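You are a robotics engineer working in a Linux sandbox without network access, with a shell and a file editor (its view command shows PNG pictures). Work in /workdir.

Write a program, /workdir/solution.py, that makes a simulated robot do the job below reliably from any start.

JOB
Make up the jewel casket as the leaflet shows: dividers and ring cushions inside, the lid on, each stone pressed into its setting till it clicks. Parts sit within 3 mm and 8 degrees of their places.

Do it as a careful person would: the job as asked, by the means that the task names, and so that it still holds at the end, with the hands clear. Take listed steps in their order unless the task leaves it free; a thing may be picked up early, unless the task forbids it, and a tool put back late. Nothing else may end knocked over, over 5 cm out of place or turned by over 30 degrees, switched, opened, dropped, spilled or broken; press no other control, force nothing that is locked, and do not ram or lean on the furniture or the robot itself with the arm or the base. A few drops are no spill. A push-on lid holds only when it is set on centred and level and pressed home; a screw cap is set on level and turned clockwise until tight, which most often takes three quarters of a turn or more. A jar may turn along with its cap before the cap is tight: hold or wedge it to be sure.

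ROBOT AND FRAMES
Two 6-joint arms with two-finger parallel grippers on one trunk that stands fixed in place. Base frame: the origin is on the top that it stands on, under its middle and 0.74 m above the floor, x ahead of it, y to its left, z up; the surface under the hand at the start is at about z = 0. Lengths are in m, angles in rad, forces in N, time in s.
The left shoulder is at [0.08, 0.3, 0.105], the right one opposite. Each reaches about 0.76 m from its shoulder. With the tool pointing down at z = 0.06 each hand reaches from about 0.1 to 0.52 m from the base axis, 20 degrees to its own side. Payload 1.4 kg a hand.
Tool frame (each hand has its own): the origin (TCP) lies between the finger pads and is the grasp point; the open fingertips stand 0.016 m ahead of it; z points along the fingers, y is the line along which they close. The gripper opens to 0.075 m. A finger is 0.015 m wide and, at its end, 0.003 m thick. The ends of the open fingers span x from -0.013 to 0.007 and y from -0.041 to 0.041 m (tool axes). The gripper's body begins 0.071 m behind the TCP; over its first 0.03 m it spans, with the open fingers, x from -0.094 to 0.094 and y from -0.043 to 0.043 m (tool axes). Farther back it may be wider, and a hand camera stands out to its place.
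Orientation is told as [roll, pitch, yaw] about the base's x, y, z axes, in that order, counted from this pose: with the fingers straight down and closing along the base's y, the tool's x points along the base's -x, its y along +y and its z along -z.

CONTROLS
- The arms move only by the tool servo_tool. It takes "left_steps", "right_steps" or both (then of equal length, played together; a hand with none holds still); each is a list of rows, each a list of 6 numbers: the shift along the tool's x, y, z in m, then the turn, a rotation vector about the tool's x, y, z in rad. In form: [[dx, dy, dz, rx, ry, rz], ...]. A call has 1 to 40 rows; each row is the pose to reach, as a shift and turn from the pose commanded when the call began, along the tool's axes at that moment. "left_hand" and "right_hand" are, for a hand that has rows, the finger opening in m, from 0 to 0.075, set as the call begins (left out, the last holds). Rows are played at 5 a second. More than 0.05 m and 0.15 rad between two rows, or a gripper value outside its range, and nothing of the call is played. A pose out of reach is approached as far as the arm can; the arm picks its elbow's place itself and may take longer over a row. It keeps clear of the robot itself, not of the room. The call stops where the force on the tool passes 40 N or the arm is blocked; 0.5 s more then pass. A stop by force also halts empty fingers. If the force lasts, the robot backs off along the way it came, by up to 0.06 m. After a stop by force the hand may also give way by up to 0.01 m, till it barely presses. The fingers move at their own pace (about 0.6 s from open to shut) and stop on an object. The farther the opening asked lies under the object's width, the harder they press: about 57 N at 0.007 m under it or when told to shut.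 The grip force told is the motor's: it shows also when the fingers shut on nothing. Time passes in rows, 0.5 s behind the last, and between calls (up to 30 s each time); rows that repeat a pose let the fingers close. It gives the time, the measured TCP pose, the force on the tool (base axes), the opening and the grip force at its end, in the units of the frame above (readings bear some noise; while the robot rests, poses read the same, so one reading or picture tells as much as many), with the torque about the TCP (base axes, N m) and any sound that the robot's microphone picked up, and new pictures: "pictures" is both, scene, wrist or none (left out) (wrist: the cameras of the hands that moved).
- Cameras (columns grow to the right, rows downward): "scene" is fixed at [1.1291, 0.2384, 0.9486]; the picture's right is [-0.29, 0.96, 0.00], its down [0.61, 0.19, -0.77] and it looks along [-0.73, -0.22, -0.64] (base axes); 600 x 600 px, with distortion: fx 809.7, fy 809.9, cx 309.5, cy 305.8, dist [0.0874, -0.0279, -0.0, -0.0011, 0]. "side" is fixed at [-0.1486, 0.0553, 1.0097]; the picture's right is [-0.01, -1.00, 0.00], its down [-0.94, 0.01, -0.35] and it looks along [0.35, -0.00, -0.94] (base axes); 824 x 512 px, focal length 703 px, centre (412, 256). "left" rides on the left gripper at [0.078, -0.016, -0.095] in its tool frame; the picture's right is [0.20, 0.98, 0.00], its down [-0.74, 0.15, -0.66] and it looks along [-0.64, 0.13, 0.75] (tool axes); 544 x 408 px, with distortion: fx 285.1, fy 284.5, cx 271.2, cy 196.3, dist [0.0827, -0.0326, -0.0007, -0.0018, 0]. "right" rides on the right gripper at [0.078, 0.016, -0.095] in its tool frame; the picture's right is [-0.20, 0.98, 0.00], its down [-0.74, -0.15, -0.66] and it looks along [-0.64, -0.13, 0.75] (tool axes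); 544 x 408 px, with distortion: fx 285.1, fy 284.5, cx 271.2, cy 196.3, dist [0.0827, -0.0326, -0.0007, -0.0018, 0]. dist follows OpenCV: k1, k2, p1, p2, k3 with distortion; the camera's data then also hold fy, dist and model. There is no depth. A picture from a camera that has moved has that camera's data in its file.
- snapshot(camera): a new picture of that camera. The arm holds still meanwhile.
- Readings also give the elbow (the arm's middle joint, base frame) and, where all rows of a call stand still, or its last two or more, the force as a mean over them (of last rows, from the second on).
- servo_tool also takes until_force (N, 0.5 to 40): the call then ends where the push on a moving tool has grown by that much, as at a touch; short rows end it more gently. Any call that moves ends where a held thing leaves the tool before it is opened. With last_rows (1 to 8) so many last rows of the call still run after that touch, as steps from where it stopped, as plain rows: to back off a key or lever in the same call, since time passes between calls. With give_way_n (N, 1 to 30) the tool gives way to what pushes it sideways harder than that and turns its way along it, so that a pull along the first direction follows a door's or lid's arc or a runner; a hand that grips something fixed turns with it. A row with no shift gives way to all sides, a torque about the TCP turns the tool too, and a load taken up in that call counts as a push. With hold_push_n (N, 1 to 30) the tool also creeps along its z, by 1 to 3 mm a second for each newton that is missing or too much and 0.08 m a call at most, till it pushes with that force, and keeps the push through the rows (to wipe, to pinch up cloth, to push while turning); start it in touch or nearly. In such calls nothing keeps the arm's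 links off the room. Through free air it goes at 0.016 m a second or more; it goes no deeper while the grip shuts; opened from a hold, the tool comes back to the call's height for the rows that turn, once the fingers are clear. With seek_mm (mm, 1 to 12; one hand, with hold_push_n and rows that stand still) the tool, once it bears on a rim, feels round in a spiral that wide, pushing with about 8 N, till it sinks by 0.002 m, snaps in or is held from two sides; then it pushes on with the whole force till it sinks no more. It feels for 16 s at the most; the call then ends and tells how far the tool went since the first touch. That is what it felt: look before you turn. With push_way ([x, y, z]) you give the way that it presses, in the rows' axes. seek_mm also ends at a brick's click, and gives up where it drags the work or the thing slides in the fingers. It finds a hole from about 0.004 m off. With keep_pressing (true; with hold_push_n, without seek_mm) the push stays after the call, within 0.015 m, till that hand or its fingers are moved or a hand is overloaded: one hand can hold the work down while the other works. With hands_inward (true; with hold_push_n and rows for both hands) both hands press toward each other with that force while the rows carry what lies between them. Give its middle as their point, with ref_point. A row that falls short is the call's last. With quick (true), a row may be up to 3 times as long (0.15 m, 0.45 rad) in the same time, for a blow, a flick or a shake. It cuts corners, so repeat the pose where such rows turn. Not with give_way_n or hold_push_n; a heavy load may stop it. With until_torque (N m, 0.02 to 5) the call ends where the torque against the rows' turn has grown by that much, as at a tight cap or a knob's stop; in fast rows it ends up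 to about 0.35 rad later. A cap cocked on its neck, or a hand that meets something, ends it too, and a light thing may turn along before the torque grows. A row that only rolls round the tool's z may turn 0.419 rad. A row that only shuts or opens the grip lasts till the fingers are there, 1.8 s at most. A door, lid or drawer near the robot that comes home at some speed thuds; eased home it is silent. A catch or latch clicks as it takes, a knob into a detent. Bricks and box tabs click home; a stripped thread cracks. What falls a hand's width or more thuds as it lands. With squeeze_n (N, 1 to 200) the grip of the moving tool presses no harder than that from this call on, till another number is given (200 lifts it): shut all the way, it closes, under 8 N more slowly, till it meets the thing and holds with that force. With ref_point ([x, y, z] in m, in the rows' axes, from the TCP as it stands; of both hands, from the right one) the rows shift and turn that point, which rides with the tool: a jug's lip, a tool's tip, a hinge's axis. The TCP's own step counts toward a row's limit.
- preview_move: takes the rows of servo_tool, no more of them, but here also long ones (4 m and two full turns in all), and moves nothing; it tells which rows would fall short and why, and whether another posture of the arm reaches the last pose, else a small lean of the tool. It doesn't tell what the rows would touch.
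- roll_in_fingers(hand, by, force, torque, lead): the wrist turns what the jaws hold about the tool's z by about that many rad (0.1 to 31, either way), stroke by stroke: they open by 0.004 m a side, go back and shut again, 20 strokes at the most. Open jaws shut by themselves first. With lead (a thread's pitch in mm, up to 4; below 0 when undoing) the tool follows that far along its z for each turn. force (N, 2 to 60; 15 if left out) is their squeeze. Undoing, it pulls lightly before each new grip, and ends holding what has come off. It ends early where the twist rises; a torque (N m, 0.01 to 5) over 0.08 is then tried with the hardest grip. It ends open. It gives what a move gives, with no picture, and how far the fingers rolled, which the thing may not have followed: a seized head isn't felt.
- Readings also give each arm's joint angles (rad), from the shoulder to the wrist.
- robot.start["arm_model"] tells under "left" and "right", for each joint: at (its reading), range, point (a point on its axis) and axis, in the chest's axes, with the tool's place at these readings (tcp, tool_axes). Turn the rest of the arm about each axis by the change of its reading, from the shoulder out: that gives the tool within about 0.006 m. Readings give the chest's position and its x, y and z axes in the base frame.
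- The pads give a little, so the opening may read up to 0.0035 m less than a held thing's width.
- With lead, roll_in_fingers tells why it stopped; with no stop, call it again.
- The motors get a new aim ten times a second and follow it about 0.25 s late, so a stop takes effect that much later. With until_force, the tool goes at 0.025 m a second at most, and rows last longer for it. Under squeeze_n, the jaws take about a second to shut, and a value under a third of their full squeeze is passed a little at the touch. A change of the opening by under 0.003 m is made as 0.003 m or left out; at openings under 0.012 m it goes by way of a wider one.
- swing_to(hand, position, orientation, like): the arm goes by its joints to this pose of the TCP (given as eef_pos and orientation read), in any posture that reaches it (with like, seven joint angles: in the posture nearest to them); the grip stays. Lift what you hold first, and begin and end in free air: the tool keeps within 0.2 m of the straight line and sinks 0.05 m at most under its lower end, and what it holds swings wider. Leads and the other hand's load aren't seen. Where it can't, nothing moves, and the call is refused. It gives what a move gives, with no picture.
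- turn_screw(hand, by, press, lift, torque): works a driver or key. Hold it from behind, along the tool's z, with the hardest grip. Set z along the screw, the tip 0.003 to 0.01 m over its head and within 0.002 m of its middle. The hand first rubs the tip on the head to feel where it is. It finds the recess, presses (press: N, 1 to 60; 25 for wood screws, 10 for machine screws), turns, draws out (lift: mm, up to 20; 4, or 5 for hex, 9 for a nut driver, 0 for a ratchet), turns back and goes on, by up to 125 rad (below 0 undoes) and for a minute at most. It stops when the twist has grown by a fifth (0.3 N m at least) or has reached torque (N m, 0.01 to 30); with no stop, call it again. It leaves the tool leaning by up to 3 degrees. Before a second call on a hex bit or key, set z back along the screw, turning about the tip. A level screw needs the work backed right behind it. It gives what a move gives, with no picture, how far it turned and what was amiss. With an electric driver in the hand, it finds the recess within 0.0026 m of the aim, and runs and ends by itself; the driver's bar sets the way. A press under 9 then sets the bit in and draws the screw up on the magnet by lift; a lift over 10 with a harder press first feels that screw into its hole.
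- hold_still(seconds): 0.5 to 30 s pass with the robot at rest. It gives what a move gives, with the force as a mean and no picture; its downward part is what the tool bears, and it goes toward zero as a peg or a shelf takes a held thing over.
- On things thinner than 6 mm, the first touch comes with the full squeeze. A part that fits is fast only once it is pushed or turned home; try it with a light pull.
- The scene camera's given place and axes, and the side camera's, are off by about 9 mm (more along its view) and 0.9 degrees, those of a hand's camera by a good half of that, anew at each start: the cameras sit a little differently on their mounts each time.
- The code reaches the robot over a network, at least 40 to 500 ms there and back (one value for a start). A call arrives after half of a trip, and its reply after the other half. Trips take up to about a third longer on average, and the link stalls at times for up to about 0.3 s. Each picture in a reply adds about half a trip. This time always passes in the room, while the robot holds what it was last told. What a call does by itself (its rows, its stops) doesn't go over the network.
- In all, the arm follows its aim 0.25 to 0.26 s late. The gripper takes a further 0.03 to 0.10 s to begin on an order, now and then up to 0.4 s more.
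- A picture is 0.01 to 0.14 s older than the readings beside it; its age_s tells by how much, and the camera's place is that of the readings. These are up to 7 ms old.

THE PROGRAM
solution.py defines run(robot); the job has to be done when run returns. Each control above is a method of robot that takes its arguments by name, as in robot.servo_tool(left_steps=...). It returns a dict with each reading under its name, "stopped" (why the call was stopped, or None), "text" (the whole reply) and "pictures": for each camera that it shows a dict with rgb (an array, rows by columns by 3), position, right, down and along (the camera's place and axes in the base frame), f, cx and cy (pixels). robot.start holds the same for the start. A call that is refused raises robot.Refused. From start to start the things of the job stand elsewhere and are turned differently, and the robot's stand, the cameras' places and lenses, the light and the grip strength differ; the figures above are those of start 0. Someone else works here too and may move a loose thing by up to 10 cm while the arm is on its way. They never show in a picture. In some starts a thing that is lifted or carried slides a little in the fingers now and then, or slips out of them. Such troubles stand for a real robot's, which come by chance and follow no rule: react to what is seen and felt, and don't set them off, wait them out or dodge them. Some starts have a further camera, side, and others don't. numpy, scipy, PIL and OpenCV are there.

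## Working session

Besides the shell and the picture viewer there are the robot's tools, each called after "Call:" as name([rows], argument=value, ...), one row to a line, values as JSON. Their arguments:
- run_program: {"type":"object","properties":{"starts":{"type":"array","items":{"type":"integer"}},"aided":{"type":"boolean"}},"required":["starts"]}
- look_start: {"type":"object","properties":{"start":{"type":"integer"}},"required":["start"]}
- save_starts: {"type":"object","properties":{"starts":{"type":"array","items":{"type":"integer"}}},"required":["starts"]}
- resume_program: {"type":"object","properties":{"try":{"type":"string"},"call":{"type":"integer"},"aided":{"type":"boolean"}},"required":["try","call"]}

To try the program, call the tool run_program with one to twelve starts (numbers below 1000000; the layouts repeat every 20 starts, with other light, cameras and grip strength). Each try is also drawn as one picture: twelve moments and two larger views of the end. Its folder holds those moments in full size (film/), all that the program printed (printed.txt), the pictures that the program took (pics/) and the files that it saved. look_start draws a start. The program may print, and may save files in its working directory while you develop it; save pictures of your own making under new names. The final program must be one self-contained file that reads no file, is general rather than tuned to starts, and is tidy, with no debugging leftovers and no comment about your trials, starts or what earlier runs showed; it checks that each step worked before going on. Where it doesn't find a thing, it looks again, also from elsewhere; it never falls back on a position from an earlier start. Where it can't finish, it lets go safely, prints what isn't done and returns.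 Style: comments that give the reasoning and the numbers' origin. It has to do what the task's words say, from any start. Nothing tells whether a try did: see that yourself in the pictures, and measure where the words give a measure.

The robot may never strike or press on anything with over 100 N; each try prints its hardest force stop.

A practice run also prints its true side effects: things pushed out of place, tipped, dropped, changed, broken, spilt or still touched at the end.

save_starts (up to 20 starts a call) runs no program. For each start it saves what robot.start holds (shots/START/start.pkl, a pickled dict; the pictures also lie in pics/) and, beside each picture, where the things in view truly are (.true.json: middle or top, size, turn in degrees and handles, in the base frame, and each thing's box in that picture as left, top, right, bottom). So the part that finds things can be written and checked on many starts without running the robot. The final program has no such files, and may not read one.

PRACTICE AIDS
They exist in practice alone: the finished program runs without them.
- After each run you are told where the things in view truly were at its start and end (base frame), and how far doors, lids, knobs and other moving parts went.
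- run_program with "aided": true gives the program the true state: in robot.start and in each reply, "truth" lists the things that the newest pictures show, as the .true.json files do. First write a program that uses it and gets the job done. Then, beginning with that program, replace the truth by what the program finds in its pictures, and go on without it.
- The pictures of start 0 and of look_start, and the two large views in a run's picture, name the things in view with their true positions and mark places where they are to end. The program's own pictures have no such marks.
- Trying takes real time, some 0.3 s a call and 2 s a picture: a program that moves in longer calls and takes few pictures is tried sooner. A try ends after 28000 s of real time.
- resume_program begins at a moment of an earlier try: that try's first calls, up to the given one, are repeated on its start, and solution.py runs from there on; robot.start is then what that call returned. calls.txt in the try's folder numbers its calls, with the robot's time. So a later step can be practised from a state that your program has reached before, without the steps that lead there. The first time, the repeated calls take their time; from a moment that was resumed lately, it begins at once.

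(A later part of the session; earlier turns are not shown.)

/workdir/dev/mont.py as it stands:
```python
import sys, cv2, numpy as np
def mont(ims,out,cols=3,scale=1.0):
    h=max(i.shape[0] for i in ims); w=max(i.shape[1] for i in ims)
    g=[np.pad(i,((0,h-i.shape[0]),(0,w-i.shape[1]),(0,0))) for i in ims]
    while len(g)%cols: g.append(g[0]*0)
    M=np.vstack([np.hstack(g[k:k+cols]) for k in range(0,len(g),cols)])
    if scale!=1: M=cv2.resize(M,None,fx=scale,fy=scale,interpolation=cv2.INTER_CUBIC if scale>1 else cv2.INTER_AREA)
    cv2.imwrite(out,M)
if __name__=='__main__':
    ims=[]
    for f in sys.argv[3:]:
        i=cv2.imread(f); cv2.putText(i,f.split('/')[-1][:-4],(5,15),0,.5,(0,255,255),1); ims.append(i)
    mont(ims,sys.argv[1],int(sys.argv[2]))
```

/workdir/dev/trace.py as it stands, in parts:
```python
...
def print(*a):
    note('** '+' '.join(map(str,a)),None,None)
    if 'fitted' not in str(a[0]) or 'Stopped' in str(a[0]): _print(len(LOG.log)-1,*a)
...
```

Call:
run_program(starts=[300,301,302,303,304,305])

```text
start 300: the program ran to its end; ended at 1586 s after 1017 calls; force stops 0; side effects: none; picture: runs/062_start300/film.png
truly, at the start (base frame, m): long divider middle [0.18, 0.202, 0.023], turned -90.0 degrees; short divider middle [0.275, 0.137, 0.023], turned 0.0 degrees; short divider middle [0.275, 0.192, 0.023], turned 0.0 degrees; ring cushion middle [0.319, 0.34, 0.01], turned 5.0 degrees; ring cushion middle [0.373, 0.263, 0.022], turned 162.0 degrees; casket lid middle [0.317, -0.148, 0.027], turned 165.0 degrees; round turquoise stone middle [0.171, -0.193, 0.019], turned -165.0 degrees; round turquoise stone middle [0.12, 0.004, 0.007], turned -2.0 degrees; round turquoise stone middle [0.334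, 0.015, 0.019], turned -134.0 degrees; round turquoise stone middle [0.39, -0.327, 0.007], turned 124.0 degrees; oval carnelian stone middle [0.116, -0.094, 0.007], turned 39.0 degrees; oval carnelian stone middle [0.164, -0.317, 0.007], turned 158.0 degrees; square lapis stone middle [0.252, -0.278, 0.019], turned -131.0 degrees; square lapis stone middle [0.357, -0.276, 0.019], turned -128.0 degrees; round amethyst stone middle [0.431, -0.275, 0.008], turned -115.0 degrees; casket leaflet middle [0.511, 0.033, 0.133], turned -90.0 degrees
truly, at the end (base frame, m): long divider middle [0.265, 0.002, 0.027], turned -90.0 degrees; short divider middle [0.264, 0.024, 0.027], turned 0.0 degrees; short divider middle [0.265, -0.02, 0.027], turned 0.0 degrees; ring cushion middle [0.285, 0.003, 0.026], turned 90.0 degrees; ring cushion middle [0.244, 0.001, 0.026], turned 90.0 degrees; casket lid middle [0.264, 0.002, 0.055], turned 90.0 degrees; round turquoise stone middle [0.293, -0.048, 0.056], turned -136.0 degrees; round turquoise stone middle [0.235, 0.052, 0.056], turned -176.0 degrees; round turquoise stone middle [0.293, 0.052, 0.056], turned -102.0 degrees; round turquoise stone middle [0.235, -0.048, 0.056], turned -179.0 degrees; oval carnelian stone middle [0.234, 0.002, 0.056], turned -90.0 degrees; oval carnelian stone middle [0.294, 0.002, 0.056], turned 88.0 degrees; square lapis stone middle [0.264, -0.034, 0.056], turned -90.0 degrees; square lapis stone middle [0.264, 0.038, 0.056], turned 180.0 degrees; round amethyst stone middle [0.264, 0.002, 0.074], turned -35.0 degrees; casket body middle [0.265, 0.002, 0.029], turned -90.0 degrees
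long divider: fitted
short divider: fitted
short divider: fitted
cushion: fitted
cushion: fitted
lid: fitted
turquoise: fitted
turquoise: fitted
turquoise: fitted
turquoise: fitted
carnelian: fitted
carnelian: fitted
lapis: fitted
lapis: fitted
amethyst: fitted

start 301: the program ran to its end; ended at 1102 s after 881 calls; force stops 0; side effects: none; picture: runs/062_start301/film.png
truly, at the start (base frame, m): long divider middle [0.23, 0.102, 0.023], turned -90.0 degrees; short divider middle [0.325, 0.037, 0.023], turned 0.0 degrees; short divider middle [0.325, 0.092, 0.023], turned 0.0 degrees; ring cushion middle [0.248, 0.209, 0.022], turned 103.0 degrees; ring cushion middle [0.299, 0.134, 0.022], turned -121.0 degrees; casket lid middle [0.377, -0.273, 0.027], turned -90.0 degrees; round turquoise stone middle [0.247, -0.084, 0.019], turned -97.0 degrees; round turquoise stone middle [0.24, -0.032, 0.019], turned 163.0 degrees; round turquoise stone middle [0.246, -0.38, 0.019], turned -165.0 degrees; round turquoise stone middle [0.295, -0.283, 0.019], turned 122.0 degrees; oval carnelian stone middle [0.163, -0.336, 0.007], turned -80.0 degrees; oval carnelian stone middle [0.209, -0.396, 0.019], turned -52.0 degrees; square lapis stone middle [0.298, -0.193, 0.019], turned -177.0 degrees; square lapis stone middle [0.404, -0.365, 0.019], turned 179.0 degrees; round amethyst stone middle [0.299, -0.237, 0.019], turned 136.0 degrees; casket leaflet middle [0.572, -0.146, 0.133], turned -93.0 degrees
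truly, at the end (base frame, m): long divider middle [0.315, -0.098, 0.027], turned -90.0 degrees; short divider middle [0.314, -0.12, 0.027], turned 0.0 degrees; short divider middle [0.314, -0.076, 0.027], turned 0.0 degrees; ring cushion middle [0.335, -0.099, 0.026], turned 90.0 degrees; ring cushion middle [0.294, -0.098, 0.026], turned -90.0 degrees; casket lid middle [0.315, -0.099, 0.055], turned -90.0 degrees; round turquoise stone middle [0.286, -0.049, 0.056], turned -22.0 degrees; round turquoise stone middle [0.344, -0.149, 0.056], turned -91.0 degrees; round turquoise stone middle [0.344, -0.049, 0.056], turned -75.0 degrees; round turquoise stone middle [0.286, -0.149, 0.056], turned 149.0 degrees; oval carnelian stone middle [0.285, -0.099, 0.056], turned 89.0 degrees; oval carnelian stone middle [0.345, -0.099, 0.056], turned 89.0 degrees; square lapis stone middle [0.315, -0.135, 0.056], turned -90.0 degrees; square lapis stone middle [0.315, -0.063, 0.056], turned 0.0 degrees; round amethyst stone middle [0.315, -0.099, 0.074], turned -162.0 degrees; casket body middle [0.315, -0.098, 0.029], turned -90.0 degrees
long divider: fitted
short divider: fitted
short divider: fitted
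cushion: fitted
cushion: fitted
lid: fitted
turquoise: fitted
turquoise: fitted
turquoise: fitted
turquoise: fitted
carnelian: fitted
carnelian: fitted
lapis: fitted
lapis: fitted
amethyst: fitted

start 302: the program ran to its end; ended at 1142 s after 953 calls; force stops 0; side effects: none; picture: runs/062_start302/film.png
truly, at the start (base frame, m): long divider middle [0.23, 0.202, 0.023], turned -90.0 degrees; short divider middle [0.325, 0.137, 0.023], turned 0.0 degrees; short divider middle [0.325, 0.192, 0.023], turned 0.0 degrees; ring cushion middle [0.45, 0.314, 0.018], turned 87.0 degrees; ring cushion middle [0.266, 0.325, 0.018], turned 162.0 degrees; casket lid middle [0.377, -0.173, 0.027], turned -90.0 degrees; round turquoise stone middle [0.193, -0.241, 0.019], turned -16.0 degrees; round turquoise stone middle [0.146, -0.176, 0.007], turned -80.0 degrees; round turquoise stone middle [0.342, 0.094, 0.019], turned 124.0 degrees; round turquoise stone middle [0.388, -0.069, 0.019], turned -176.0 degrees; oval carnelian stone middle [0.22, -0.049, 0.019], turned 149.0 degrees; oval carnelian stone middle [0.25, -0.335, 0.007], turned 60.0 degrees; square lapis stone middle [0.308, -0.147, 0.019], turned 89.0 degrees; square lapis stone middle [0.405, -0.283, 0.019], turned -161.0 degrees; round amethyst stone middle [0.49, -0.281, 0.007], turned 177.0 degrees; casket body middle [0.315, 0.002, 0.029], turned -90.0 degrees
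truly, at the end (base frame, m): long divider middle [0.314, 0.002, 0.027], turned -90.0 degrees; short divider middle [0.314, 0.025, 0.027], turned 0.0 degrees; short divider middle [0.314, -0.02, 0.027], turned 0.0 degrees; ring cushion middle [0.336, 0.004, 0.026], turned 91.0 degrees; ring cushion middle [0.295, 0.002, 0.026], turned 90.0 degrees; casket lid middle [0.314, 0.003, 0.055], turned -90.0 degrees; round turquoise stone middle [0.285, 0.052, 0.056], turned 166.0 degrees; round turquoise stone middle [0.343, -0.047, 0.056], turned 173.0 degrees; round turquoise stone middle [0.343, 0.053, 0.056], turned 156.0 degrees; round turquoise stone middle [0.285, -0.048, 0.056], turned -159.0 degrees; oval carnelian stone middle [0.284, 0.002, 0.056], turned -94.0 degrees; oval carnelian stone middle [0.344, 0.003, 0.056], turned 89.0 degrees; square lapis stone middle [0.314, -0.033, 0.056], turned 180.0 degrees; square lapis stone middle [0.314, 0.039, 0.056], turned -90.0 degrees; round amethyst stone middle [0.314, 0.003, 0.074], turned 120.0 degrees; casket body middle [0.315, 0.002, 0.029], turned -90.0 degrees
long divider: fitted
short divider: fitted
short divider: fitted
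cushion: fitted
cushion: fitted
lid: fitted
turquoise: fitted
turquoise: it is no longer where it was
turquoise: fitted
turquoise: fitted
turquoise: fitted
carnelian: fitted
carnelian: fitted
lapis: fitted
lapis: fitted
amethyst: fitted

start 303: the program ran to its end; ended at 1511 s after 941 calls; force stops 0; side effects: none; picture: runs/062_start303/film.png
truly, at the start (base frame, m): long divider middle [0.23, 0.152, 0.023], turned -90.0 degrees; short divider middle [0.325, 0.087, 0.023], turned 0.0 degrees; short divider middle [0.325, 0.142, 0.023], turned 0.0 degrees; ring cushion middle [0.439, 0.223, 0.022], turned -42.0 degrees; ring cushion middle [0.271, 0.278, 0.016], turned -174.0 degrees; casket lid middle [0.377, -0.223, 0.027], turned -90.0 degrees; round turquoise stone middle [0.206, -0.039, 0.019], turned 0.0 degrees; round turquoise stone middle [0.227, 0.02, 0.019], turned -95.0 degrees; round turquoise stone middle [0.389, 0.008, 0.019], turned 5.0 degrees; round turquoise stone middle [0.234, -0.357, 0.019], turned -155.0 degrees; oval carnelian stone middle [0.314, -0.336, 0.019], turned 61.0 degrees; square lapis stone middle [0.346, -0.322, 0.019], turned 99.0 degrees; square lapis stone middle [0.388, -0.074, 0.019], turned 119.0 degrees; round amethyst stone middle [0.413, -0.334, 0.019], turned -156.0 degrees; casket body middle [0.315, -0.048, 0.029], turned -90.0 degrees; casket board middle [0.315, -0.048, 0.011], turned -90.0 degrees
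truly, at the end (base frame, m): long divider middle [0.315, -0.048, 0.027], turned -90.0 degrees; short divider middle [0.315, -0.07, 0.027], turned 0.0 degrees; short divider middle [0.314, -0.026, 0.027], turned 180.0 degrees; ring cushion middle [0.294, -0.047, 0.026], turned -90.0 degrees; ring cushion middle [0.335, -0.048, 0.026], turned 92.0 degrees; casket lid middle [0.315, -0.049, 0.055], turned -90.0 degrees; round turquoise stone middle [0.286, -0.099, 0.056], turned 95.0 degrees; round turquoise stone middle [0.286, 0.001, 0.056], turned 56.0 degrees; round turquoise stone middle [0.344, -0.099, 0.056], turned 89.0 degrees; round turquoise stone middle [0.344, 0.001, 0.056], turned 157.0 degrees; oval carnelian stone middle [0.285, -0.049, 0.056], turned -91.0 degrees; oval carnelian stone middle [0.345, -0.049, 0.056], turned -92.0 degrees; square lapis stone middle [0.315, -0.013, 0.056], turned 179.0 degrees; square lapis stone middle [0.315, -0.085, 0.056], turned -180.0 degrees; round amethyst stone middle [0.315, -0.049, 0.074], turned -98.0 degrees; nail brush middle [0.462, 0.65, 0.177], turned -90.0 degrees
long divider: fitted
short divider: fitted
short divider: fitted
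cushion: fitted
cushion: fitted
lid: fitted
turquoise: fitted
turquoise: fitted
turquoise: fitted
turquoise: fitted
carnelian: fitted
carnelian: fitted
lapis: fitted
lapis: fitted
amethyst: fitted

start 304: the program ran to its end; ended at 1639 s after 1100 calls; force stops 0; side effects: none; picture: runs/062_start304/film.png
truly, at the start (base frame, m): long divider middle [0.23, 0.202, 0.023], turned -90.0 degrees; short divider middle [0.325, 0.137, 0.023], turned 0.0 degrees; short divider middle [0.325, 0.192, 0.023], turned 0.0 degrees; ring cushion middle [0.395, 0.253, 0.022], turned 27.0 degrees; ring cushion middle [0.176, 0.27, 0.018], turned -106.0 degrees; casket lid middle [0.377, -0.173, 0.027], turned -90.0 degrees; round turquoise stone middle [0.146, -0.203, 0.007], turned -80.0 degrees; round turquoise stone middle [0.234, -0.025, 0.019], turned 53.0 degrees; round turquoise stone middle [0.266, -0.132, 0.019], turned -113.0 degrees; round turquoise stone middle [0.259, -0.324, 0.007], turned 69.0 degrees; oval carnelian stone middle [0.2, 0.053, 0.019], turned 51.0 degrees; oval carnelian stone middle [0.396, -0.327, 0.007], turned -69.0 degrees; square lapis stone middle [0.348, -0.337, 0.007], turned 5.0 degrees; round amethyst stone middle [0.445, -0.315, 0.007], turned -147.0 degrees; casket body middle [0.315, 0.002, 0.029], turned -90.0 degrees; casket leaflet middle [0.554, 0.015, 0.133], turned -89.0 degrees
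truly, at the end (base frame, m): long divider middle [0.314, 0.002, 0.027], turned -90.0 degrees; short divider middle [0.314, 0.025, 0.027], turned 0.0 degrees; short divider middle [0.314, -0.02, 0.027], turned 0.0 degrees; ring cushion middle [0.294, 0.002, 0.026], turned 90.0 degrees; ring cushion middle [0.335, 0.003, 0.026], turned 90.0 degrees; casket lid middle [0.314, 0.003, 0.055], turned -90.0 degrees; round turquoise stone middle [0.285, -0.047, 0.056], turned -50.0 degrees; round turquoise stone middle [0.343, -0.047, 0.056], turned -178.0 degrees; round turquoise stone middle [0.343, 0.053, 0.056], turned 62.0 degrees; round turquoise stone middle [0.285, 0.053, 0.056], turned 162.0 degrees; oval carnelian stone middle [0.284, 0.003, 0.056], turned -91.0 degrees; oval carnelian stone middle [0.344, 0.003, 0.056], turned -90.0 degrees; square lapis stone middle [0.314, -0.033, 0.056], turned -180.0 degrees; square lapis stone middle [0.314, 0.039, 0.056], turned 0.0 degrees; round amethyst stone middle [0.314, 0.003, 0.074], turned -84.0 degrees; casket body middle [0.314, 0.002, 0.029], turned -90.0 degrees
long divider: fitted
short divider: fitted
short divider: fitted
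cushion: fitted
cushion: fitted
lid: fitted
turquoise: fitted
turquoise: fitted
turquoise: fitted
turquoise: fitted
carnelian: fitted
carnelian: fitted
lapis: fitted
lapis: fitted
amethyst: fitted

start 305: the program ran to its end; ended at 1327 s after 956 calls; force stops 0; side effects: none; picture: runs/062_start305/film.png
truly, at the start (base frame, m): long divider middle [0.18, 0.102, 0.023], turned -90.0 degrees; short divider middle [0.275, 0.037, 0.023], turned 0.0 degrees; short divider middle [0.275, 0.092, 0.023], turned 0.0 degrees; ring cushion middle [0.384, 0.226, 0.018], turned -50.0 degrees; ring cushion middle [0.222, 0.201, 0.022], turned -115.0 degrees; casket lid middle [0.384, -0.433, 0.023], turned 16.0 degrees; round turquoise stone middle [0.144, 0.02, 0.019], turned -163.0 degrees; round turquoise stone middle [0.126, -0.355, 0.007], turned 74.0 degrees; round turquoise stone middle [0.258, -0.323, 0.019], turned 68.0 degrees; round turquoise stone middle [0.187, -0.422, 0.007], turned -169.0 degrees; oval carnelian stone middle [0.126, -0.133, 0.007], turned 105.0 degrees; oval carnelian stone middle [0.245, -0.39, 0.019], turned -122.0 degrees; square lapis stone middle [0.338, -0.073, 0.019], turned -174.0 degrees; square lapis stone middle [0.213, -0.378, 0.019], turned -83.0 degrees; round amethyst stone middle [0.156, -0.424, 0.007], turned -47.0 degrees; casket leaflet middle [0.523, -0.064, 0.133], turned -90.0 degrees
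truly, at the end (base frame, m): long divider middle [0.264, -0.099, 0.027], turned -90.0 degrees; short divider middle [0.265, -0.121, 0.027], turned 0.0 degrees; short divider middle [0.264, -0.076, 0.027], turned 0.0 degrees; ring cushion middle [0.285, -0.099, 0.026], turned -90.0 degrees; ring cushion middle [0.244, -0.098, 0.026], turned 90.0 degrees; casket lid middle [0.265, -0.098, 0.055], turned 90.0 degrees; round turquoise stone middle [0.236, -0.048, 0.056], turned -150.0 degrees; round turquoise stone middle [0.236, -0.148, 0.056], turned -145.0 degrees; round turquoise stone middle [0.294, -0.148, 0.056], turned -73.0 degrees; round turquoise stone middle [0.294, -0.048, 0.056], turned -78.0 degrees; oval carnelian stone middle [0.295, -0.098, 0.056], turned 89.0 degrees; oval carnelian stone middle [0.235, -0.098, 0.056], turned 89.0 degrees; square lapis stone middle [0.265, -0.134, 0.056], turned -90.0 degrees; square lapis stone middle [0.265, -0.062, 0.056], turned 0.0 degrees; round amethyst stone middle [0.265, -0.098, 0.074], turned -20.0 degrees; casket body middle [0.265, -0.098, 0.029], turned -90.0 degrees
long divider: fitted
short divider: fitted
short divider: fitted
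cushion: fitted
cushion: fitted
lid: fitted
turquoise: fitted
turquoise: fitted
turquoise: fitted
turquoise: fitted
carnelian: fitted
carnelian: fitted
lapis: fitted
lapis: fitted
amethyst: fitted
```

```bash
cd /workdir; cmp solution.py tmp/final_v3.py && echo same; ls runs | tail -8
```

```text
same
060_start277
061_start292
062_start300
062_start301
062_start302
062_start303
062_start304
062_start305
```

View /workdir/runs/062_start304/film.png

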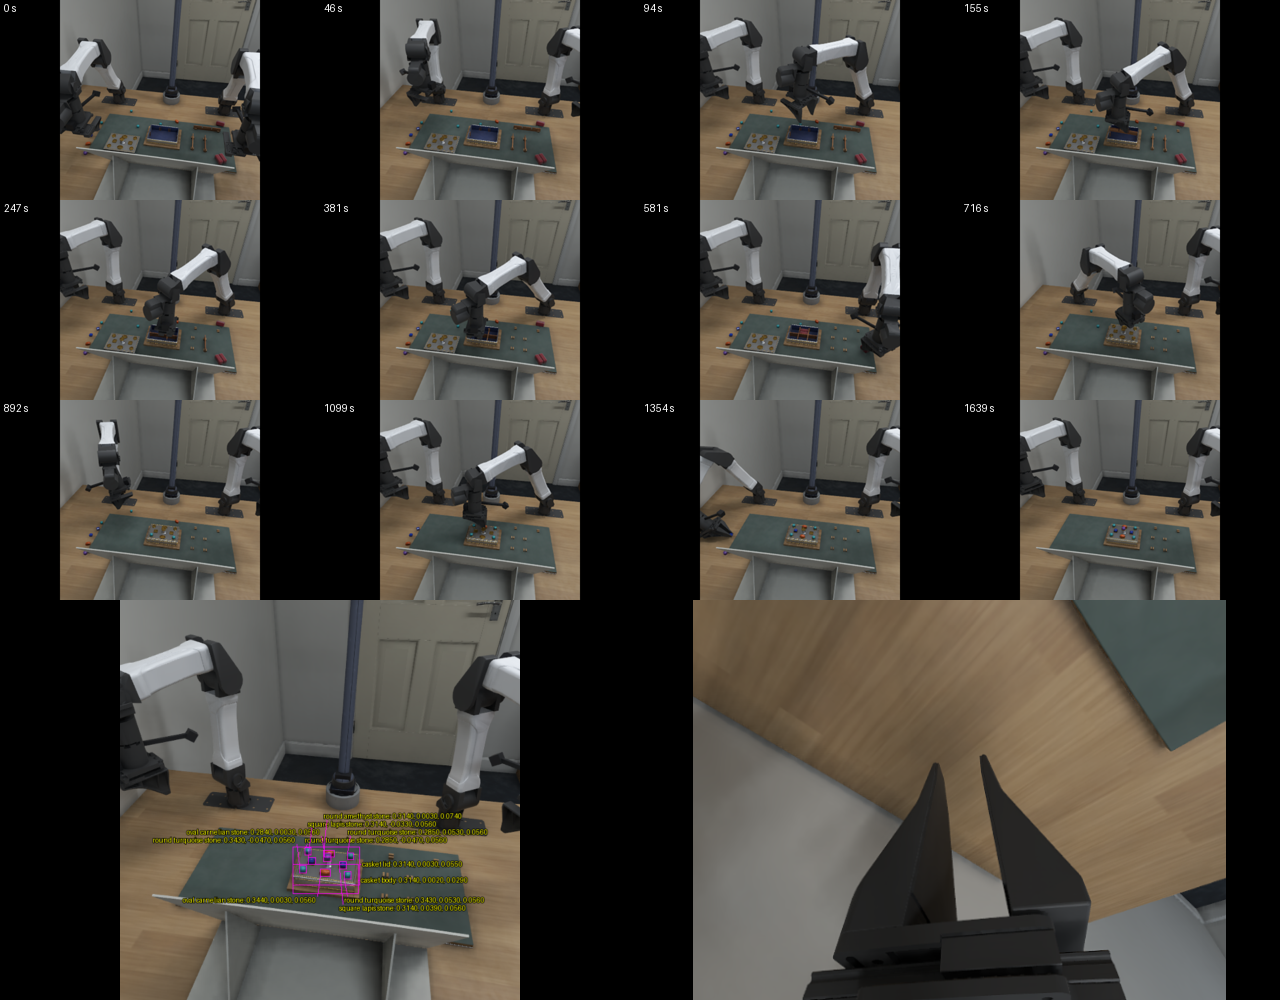

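Call:
run_program(starts=[306,307,308,309,310,311])

```text
start 306: the program ran to its end; ended at 1391 s after 1148 calls; force stops 0; side effects: none; picture: runs/063_start306/film.png
truly, at the start (base frame, m): long divider middle [0.23, 0.202, 0.023], turned -90.0 degrees; short divider middle [0.325, 0.137, 0.023], turned 0.0 degrees; short divider middle [0.325, 0.192, 0.023], turned 0.0 degrees; ring cushion middle [0.287, 0.299, 0.022], turned 76.0 degrees; ring cushion middle [0.377, 0.3, 0.022], turned -102.0 degrees; casket lid middle [0.377, -0.173, 0.027], turned -90.0 degrees; round turquoise stone middle [0.149, 0.218, 0.007], turned 20.0 degrees; round turquoise stone middle [0.163, -0.253, 0.007], turned -24.0 degrees; round turquoise stone middle [0.39, 0.046, 0.019], turned 7.0 degrees; round turquoise stone middle [0.393, -0.323, 0.007], turned 61.0 degrees; oval carnelian stone middle [0.178, -0.091, 0.007], turned -61.0 degrees; oval carnelian stone middle [0.343, -0.331, 0.007], turned 52.0 degrees; square lapis stone middle [0.28, -0.123, 0.019], turned -90.0 degrees; square lapis stone middle [0.412, -0.272, 0.019], turned -129.0 degrees; round amethyst stone middle [0.326, -0.294, 0.019], turned -108.0 degrees; casket leaflet middle [0.555, 0.042, 0.133], turned -91.0 degrees
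truly, at the end (base frame, m): long divider middle [0.315, 0.002, 0.027], turned -90.0 degrees; short divider middle [0.315, 0.025, 0.027], turned 0.0 degrees; short divider middle [0.315, -0.02, 0.027], turned 0.0 degrees; ring cushion middle [0.293, 0.004, 0.026], turned 89.0 degrees; ring cushion middle [0.335, 0.002, 0.026], turned -90.0 degrees; casket lid middle [0.315, 0.002, 0.055], turned -90.0 degrees; round turquoise stone middle [0.286, 0.052, 0.056], turned -137.0 degrees; round turquoise stone middle [0.286, -0.048, 0.056], turned 13.0 degrees; round turquoise stone middle [0.344, 0.052, 0.056], turned 69.0 degrees; round turquoise stone middle [0.344, -0.048, 0.056], turned -169.0 degrees; oval carnelian stone middle [0.285, 0.002, 0.056], turned -92.0 degrees; oval carnelian stone middle [0.345, 0.002, 0.056], turned 88.0 degrees; square lapis stone middle [0.315, -0.034, 0.056], turned 0.0 degrees; square lapis stone middle [0.315, 0.038, 0.056], turned -90.0 degrees; round amethyst stone middle [0.315, 0.002, 0.074], turned 56.0 degrees; casket body middle [0.315, 0.002, 0.029], turned -90.0 degrees
long divider: fitted
short divider: fitted
short divider: fitted
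cushion: fitted
cushion: fitted
lid: fitted
turquoise: fitted
turquoise: fitted
turquoise: fitted
turquoise: fitted
carnelian: it slipped out of the fingers
carnelian: it is no longer where it was
carnelian: the fingers came down on something
carnelian: fitted
carnelian: fitted
lapis: fitted
lapis: fitted
amethyst: fitted

start 307: the program ran to its end; ended at 1170 s after 970 calls; force stops 0; side effects: none; picture: runs/063_start307/film.png
truly, at the start (base frame, m): long divider middle [0.23, 0.002, 0.023], turned -90.0 degrees; short divider middle [0.325, -0.063, 0.023], turned 0.0 degrees; short divider middle [0.325, -0.008, 0.023], turned 0.0 degrees; ring cushion middle [0.176, 0.091, 0.018], turned 71.0 degrees; ring cushion middle [0.415, 0.139, 0.014], turned 151.0 degrees; casket lid middle [0.331, -0.373, 0.027], turned -135.0 degrees; round turquoise stone middle [0.197, -0.424, 0.019], turned -22.0 degrees; round turquoise stone middle [0.218, -0.202, 0.019], turned -174.0 degrees; round turquoise stone middle [0.373, -0.48, 0.019], turned -130.0 degrees; round turquoise stone middle [0.365, -0.544, 0.007], turned -2.0 degrees; oval carnelian stone middle [0.165, -0.197, 0.007], turned -100.0 degrees; oval carnelian stone middle [0.437, -0.533, 0.007], turned 90.0 degrees; square lapis stone middle [0.369, -0.032, 0.019], turned 96.0 degrees; square lapis stone middle [0.265, -0.526, 0.007], turned 50.0 degrees; round amethyst stone middle [0.336, -0.48, 0.019], turned -113.0 degrees; nail brush middle [0.462, 0.5, 0.177], turned -90.0 degrees
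truly, at the end (base frame, m): long divider middle [0.314, -0.198, 0.027], turned 90.0 degrees; short divider middle [0.314, -0.22, 0.027], turned 0.0 degrees; short divider middle [0.314, -0.176, 0.027], turned 0.0 degrees; ring cushion middle [0.334, -0.198, 0.026], turned 90.0 degrees; ring cushion middle [0.294, -0.198, 0.026], turned -90.0 degrees; casket lid middle [0.315, -0.198, 0.055], turned -90.0 degrees; round turquoise stone middle [0.286, -0.248, 0.056], turned 8.0 degrees; round turquoise stone middle [0.344, -0.248, 0.056], turned -142.0 degrees; round turquoise stone middle [0.344, -0.148, 0.056], turned -74.0 degrees; round turquoise stone middle [0.286, -0.148, 0.056], turned 91.0 degrees; oval carnelian stone middle [0.345, -0.198, 0.056], turned -90.0 degrees; oval carnelian stone middle [0.285, -0.198, 0.056], turned 92.0 degrees; square lapis stone middle [0.315, -0.234, 0.056], turned -91.0 degrees; square lapis stone middle [0.315, -0.162, 0.056], turned 90.0 degrees; round amethyst stone middle [0.315, -0.198, 0.074], turned -23.0 degrees; casket body middle [0.315, -0.198, 0.029], turned -90.0 degrees
long divider: fitted
short divider: fitted
short divider: fitted
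cushion: fitted
cushion: fitted
lid: fitted
turquoise: fitted
turquoise: fitted
turquoise: fitted
turquoise: fitted
carnelian: fitted
carnelian: fitted
lapis: fitted
lapis: fitted
amethyst: fitted

start 308: the program ran to its end; ended at 1192 s after 945 calls; force stops 0; side effects: none; picture: runs/063_start308/film.png
truly, at the start (base frame, m): long divider middle [0.23, 0.202, 0.023], turned -90.0 degrees; short divider middle [0.325, 0.137, 0.023], turned 0.0 degrees; short divider middle [0.325, 0.192, 0.023], turned 0.0 degrees; ring cushion middle [0.283, 0.297, 0.022], turned 31.0 degrees; ring cushion middle [0.353, 0.3, 0.022], turned 93.0 degrees; casket lid middle [0.377, -0.173, 0.027], turned -90.0 degrees; round turquoise stone middle [0.213, -0.19, 0.019], turned 117.0 degrees; round turquoise stone middle [0.16, -0.093, 0.007], turned 94.0 degrees; round turquoise stone middle [0.301, -0.231, 0.019], turned -77.0 degrees; round turquoise stone middle [0.26, -0.317, 0.007], turned -73.0 degrees; oval carnelian stone middle [0.153, 0.018, 0.007], turned 72.0 degrees; oval carnelian stone middle [0.314, -0.28, 0.019], turned -54.0 degrees; square lapis stone middle [0.291, -0.093, 0.019], turned 88.0 degrees; square lapis stone middle [0.421, -0.27, 0.019], turned -89.0 degrees; round amethyst stone middle [0.407, -0.303, 0.019], turned 167.0 degrees; casket body middle [0.315, 0.002, 0.029], turned -90.0 degrees
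truly, at the end (base frame, m): long divider middle [0.315, 0.002, 0.027], turned -90.0 degrees; short divider middle [0.314, 0.024, 0.027], turned 0.0 degrees; short divider middle [0.314, -0.02, 0.027], turned 0.0 degrees; ring cushion middle [0.295, 0.003, 0.026], turned 90.0 degrees; ring cushion middle [0.335, 0.003, 0.026], turned 90.0 degrees; casket lid middle [0.314, 0.002, 0.055], turned -90.0 degrees; round turquoise stone middle [0.285, -0.048, 0.056], turned 148.0 degrees; round turquoise stone middle [0.343, 0.052, 0.056], turned 125.0 degrees; round turquoise stone middle [0.343, -0.048, 0.056], turned -33.0 degrees; round turquoise stone middle [0.285, 0.052, 0.056], turned -39.0 degrees; oval carnelian stone middle [0.284, 0.002, 0.056], turned 92.0 degrees; oval carnelian stone middle [0.344, 0.002, 0.056], turned -88.0 degrees; square lapis stone middle [0.314, 0.038, 0.056], turned 90.0 degrees; square lapis stone middle [0.314, -0.034, 0.056], turned -180.0 degrees; round amethyst stone middle [0.314, 0.002, 0.074], turned 72.0 degrees; casket body middle [0.315, 0.002, 0.029], turned -90.0 degrees
long divider: fitted
short divider: fitted
short divider: fitted
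cushion: fitted
cushion: fitted
lid: fitted
turquoise: fitted
turquoise: fitted
turquoise: fitted
turquoise: fitted
carnelian: fitted
carnelian: fitted
lapis: fitted
lapis: fitted
amethyst: fitted

start 309: the program ran to its end; ended at 1290 s after 930 calls; force stops 0; side effects: none; picture: runs/063_start309/film.png
truly, at the start (base frame, m): long divider middle [0.18, 0.152, 0.023], turned -90.0 degrees; short divider middle [0.275, 0.087, 0.023], turned 0.0 degrees; short divider middle [0.275, 0.142, 0.023], turned 0.0 degrees; ring cushion middle [0.246, 0.242, 0.022], turned 136.0 degrees; ring cushion middle [0.354, 0.189, 0.022], turned -47.0 degrees; casket lid middle [0.309, -0.203, 0.027], turned 96.0 degrees; round turquoise stone middle [0.124, -0.056, 0.007], turned -70.0 degrees; round turquoise stone middle [0.183, -0.225, 0.019], turned 2.0 degrees; round turquoise stone middle [0.23, -0.269, 0.019], turned -74.0 degrees; round turquoise stone middle [0.217, -0.377, 0.007], turned -56.0 degrees; oval carnelian stone middle [0.17, -0.044, 0.019], turned -10.0 degrees; oval carnelian stone middle [0.172, -0.384, 0.007], turned -48.0 degrees; square lapis stone middle [0.277, 0.059, 0.019], turned 140.0 degrees; square lapis stone middle [0.274, -0.325, 0.019], turned 142.0 degrees; round amethyst stone middle [0.38, -0.41, 0.007], turned 72.0 degrees; casket leaflet middle [0.527, -0.048, 0.133], turned -87.0 degrees
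truly, at the end (base frame, m): long divider middle [0.265, -0.048, 0.027], turned -90.0 degrees; short divider middle [0.265, -0.026, 0.027], turned -180.0 degrees; short divider middle [0.265, -0.07, 0.027], turned -180.0 degrees; ring cushion middle [0.285, -0.047, 0.026], turned 90.0 degrees; ring cushion middle [0.245, -0.048, 0.026], turned -90.0 degrees; casket lid middle [0.264, -0.048, 0.055], turned 90.0 degrees; round turquoise stone middle [0.293, -0.097, 0.056], turned 24.0 degrees; round turquoise stone middle [0.235, -0.098, 0.056], turned 174.0 degrees; round turquoise stone middle [0.235, 0.002, 0.056], turned 16.0 degrees; round turquoise stone middle [0.293, 0.003, 0.056], turned 85.0 degrees; oval carnelian stone middle [0.234, -0.048, 0.056], turned 88.0 degrees; oval carnelian stone middle [0.294, -0.047, 0.056], turned 90.0 degrees; square lapis stone middle [0.264, -0.012, 0.056], turned 0.0 degrees; square lapis stone middle [0.264, -0.084, 0.056], turned 180.0 degrees; round amethyst stone middle [0.264, -0.048, 0.074], turned 134.0 degrees; casket body middle [0.265, -0.048, 0.029], turned -90.0 degrees
long divider: fitted
short divider: fitted
short divider: fitted
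cushion: fitted
cushion: fitted
lid: fitted
turquoise: fitted
turquoise: fitted
turquoise: fitted
turquoise: fitted
carnelian: fitted
carnelian: fitted
lapis: fitted
lapis: fitted
amethyst: fitted

start 310: the program ran to its end; ended at 1449 s after 1063 calls; force stops 0; side effects: none; picture: runs/063_start310/film.png
truly, at the start (base frame, m): long divider middle [0.23, 0.102, 0.023], turned -90.0 degrees; short divider middle [0.325, 0.037, 0.023], turned 0.0 degrees; short divider middle [0.325, 0.092, 0.023], turned 0.0 degrees; ring cushion middle [0.372, 0.206, 0.022], turned 174.0 degrees; ring cushion middle [0.452, 0.149, 0.018], turned -12.0 degrees; casket lid middle [0.377, -0.273, 0.027], turned -90.0 degrees; round turquoise stone middle [0.228, 0.001, 0.019], turned 140.0 degrees; round turquoise stone middle [0.147, -0.268, 0.007], turned 180.0 degrees; round turquoise stone middle [0.287, -0.427, 0.007], turned -132.0 degrees; round turquoise stone middle [0.329, -0.447, 0.007], turned 180.0 degrees; oval carnelian stone middle [0.168, -0.185, 0.007], turned 48.0 degrees; oval carnelian stone middle [0.41, -0.434, 0.007], turned -143.0 degrees; square lapis stone middle [0.389, 0.011, 0.019], turned 85.0 degrees; square lapis stone middle [0.284, -0.194, 0.019], turned -135.0 degrees; round amethyst stone middle [0.468, -0.388, 0.008], turned 161.0 degrees; casket body middle [0.315, -0.098, 0.029], turned -90.0 degrees
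truly, at the end (base frame, m): long divider middle [0.314, -0.098, 0.027], turned -90.0 degrees; short divider middle [0.314, -0.12, 0.027], turned 0.0 degrees; short divider middle [0.314, -0.076, 0.027], turned 0.0 degrees; ring cushion middle [0.334, -0.098, 0.026], turned -89.0 degrees; ring cushion middle [0.294, -0.098, 0.026], turned 90.0 degrees; casket lid middle [0.314, -0.098, 0.055], turned -90.0 degrees; round turquoise stone middle [0.343, -0.148, 0.056], turned -62.0 degrees; round turquoise stone middle [0.285, -0.148, 0.056], turned -76.0 degrees; round turquoise stone middle [0.343, -0.048, 0.056], turned -74.0 degrees; round turquoise stone middle [0.285, -0.048, 0.056], turned 155.0 degrees; oval carnelian stone middle [0.344, -0.098, 0.056], turned 87.0 degrees; oval carnelian stone middle [0.284, -0.098, 0.056], turned -91.0 degrees; square lapis stone middle [0.314, -0.062, 0.056], turned 180.0 degrees; square lapis stone middle [0.314, -0.134, 0.056], turned -1.0 degrees; round amethyst stone middle [0.314, -0.098, 0.074], turned 8.0 degrees; casket body middle [0.315, -0.098, 0.029], turned -90.0 degrees
long divider: fitted
short divider: fitted
short divider: fitted
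cushion: fitted
cushion: fitted
lid: fitted
turquoise: fitted
turquoise: fitted
turquoise: fitted
turquoise: fitted
carnelian: fitted
carnelian: fitted
lapis: fitted
lapis: fitted
amethyst: fitted

start 311: the program ran to its end; ended at 1099 s after 988 calls; force stops 0; side effects: none; picture: runs/063_start311/film.png
truly, at the start (base frame, m): long divider middle [0.23, 0.002, 0.023], turned -90.0 degrees; short divider middle [0.325, -0.063, 0.023], turned 0.0 degrees; short divider middle [0.325, -0.008, 0.023], turned 0.0 degrees; ring cushion middle [0.2, 0.111, 0.022], turned -91.0 degrees; ring cushion middle [0.402, 0.104, 0.022], turned -32.0 degrees; casket lid middle [0.38, -0.36, 0.027], turned 85.0 degrees; round turquoise stone middle [0.236, -0.373, 0.019], turned -41.0 degrees; round turquoise stone middle [0.181, -0.209, 0.007], turned -13.0 degrees; round turquoise stone middle [0.398, -0.524, 0.007], turned 120.0 degrees; round turquoise stone middle [0.231, -0.505, 0.019], turned -17.0 degrees; oval carnelian stone middle [0.177, -0.133, 0.007], turned -90.0 degrees; oval carnelian stone middle [0.301, -0.433, 0.019], turned -14.0 degrees; square lapis stone middle [0.262, -0.432, 0.019], turned 162.0 degrees; square lapis stone middle [0.301, -0.32, 0.019], turned -89.0 degrees; round amethyst stone middle [0.42, -0.47, 0.019], turned 53.0 degrees; nail brush middle [0.462, 0.5, 0.177], turned -90.0 degrees
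truly, at the end (base frame, m): long divider middle [0.315, -0.198, 0.027], turned 90.0 degrees; short divider middle [0.314, -0.221, 0.027], turned 0.0 degrees; short divider middle [0.314, -0.176, 0.027], turned 0.0 degrees; ring cushion middle [0.294, -0.199, 0.026], turned -89.0 degrees; ring cushion middle [0.335, -0.199, 0.026], turned -90.0 degrees; casket lid middle [0.315, -0.198, 0.055], turned 90.0 degrees; round turquoise stone middle [0.286, -0.248, 0.056], turned -9.0 degrees; round turquoise stone middle [0.344, -0.248, 0.056], turned 75.0 degrees; round turquoise stone middle [0.286, -0.148, 0.056], turned -148.0 degrees; round turquoise stone middle [0.344, -0.148, 0.056], turned 48.0 degrees; oval carnelian stone middle [0.345, -0.198, 0.056], turned 88.0 degrees; oval carnelian stone middle [0.285, -0.198, 0.056], turned 89.0 degrees; square lapis stone middle [0.315, -0.162, 0.056], turned -180.0 degrees; square lapis stone middle [0.315, -0.234, 0.056], turned 0.0 degrees; round amethyst stone middle [0.315, -0.198, 0.074], turned 111.0 degrees; casket body middle [0.314, -0.198, 0.029], turned -90.0 degrees
long divider: fitted
short divider: fitted
short divider: fitted
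cushion: the fingers came down on something
cushion: fitted
cushion: fitted
lid: fitted
turquoise: fitted
turquoise: fitted
turquoise: fitted
turquoise: fitted
carnelian: fitted
carnelian: fitted
lapis: fitted
lapis: fitted
amethyst: fitted
```

```bash
cd /workdir; cmp solution.py tmp/final_v3.py && echo same; python3 - <<'E'
import glob,cv2,sys
sys.path.insert(0,'dev')
from mont import mont
ims=[]
for r in sorted(glob.glob('runs/06[23]_start*')):
    fs=sorted(glob.glob(r+'/film/*'))
    im=cv2.imread(r+'/film.png')[600:1000,120:520].copy()
    cv2.putText(im,r[-3:],(5,20),0,.7,(0,255,255),2); ims.append(im)
print(fs); mont(ims,'tmp/m.png',4)
E
```

```text
same
['runs/063_start311/film/00_0s.png', 'runs/063_start311/film/01_35s.png', 'runs/063_start311/film/02_92s.png', 'runs/063_start311/film/03_129s.png', 'runs/063_start311/film/04_183s.png', 'runs/063_start311/film/05_280s.png', 'runs/063_start311/film/06_385s.png', 'runs/063_start311/film/07_588s.png', 'runs/063_start311/film/08_686s.png', 'runs/063_start311/film/09_803s.png', 'runs/063_start311/film/10_989s.png', 'runs/063_start311/film/11_1099s.png']
```

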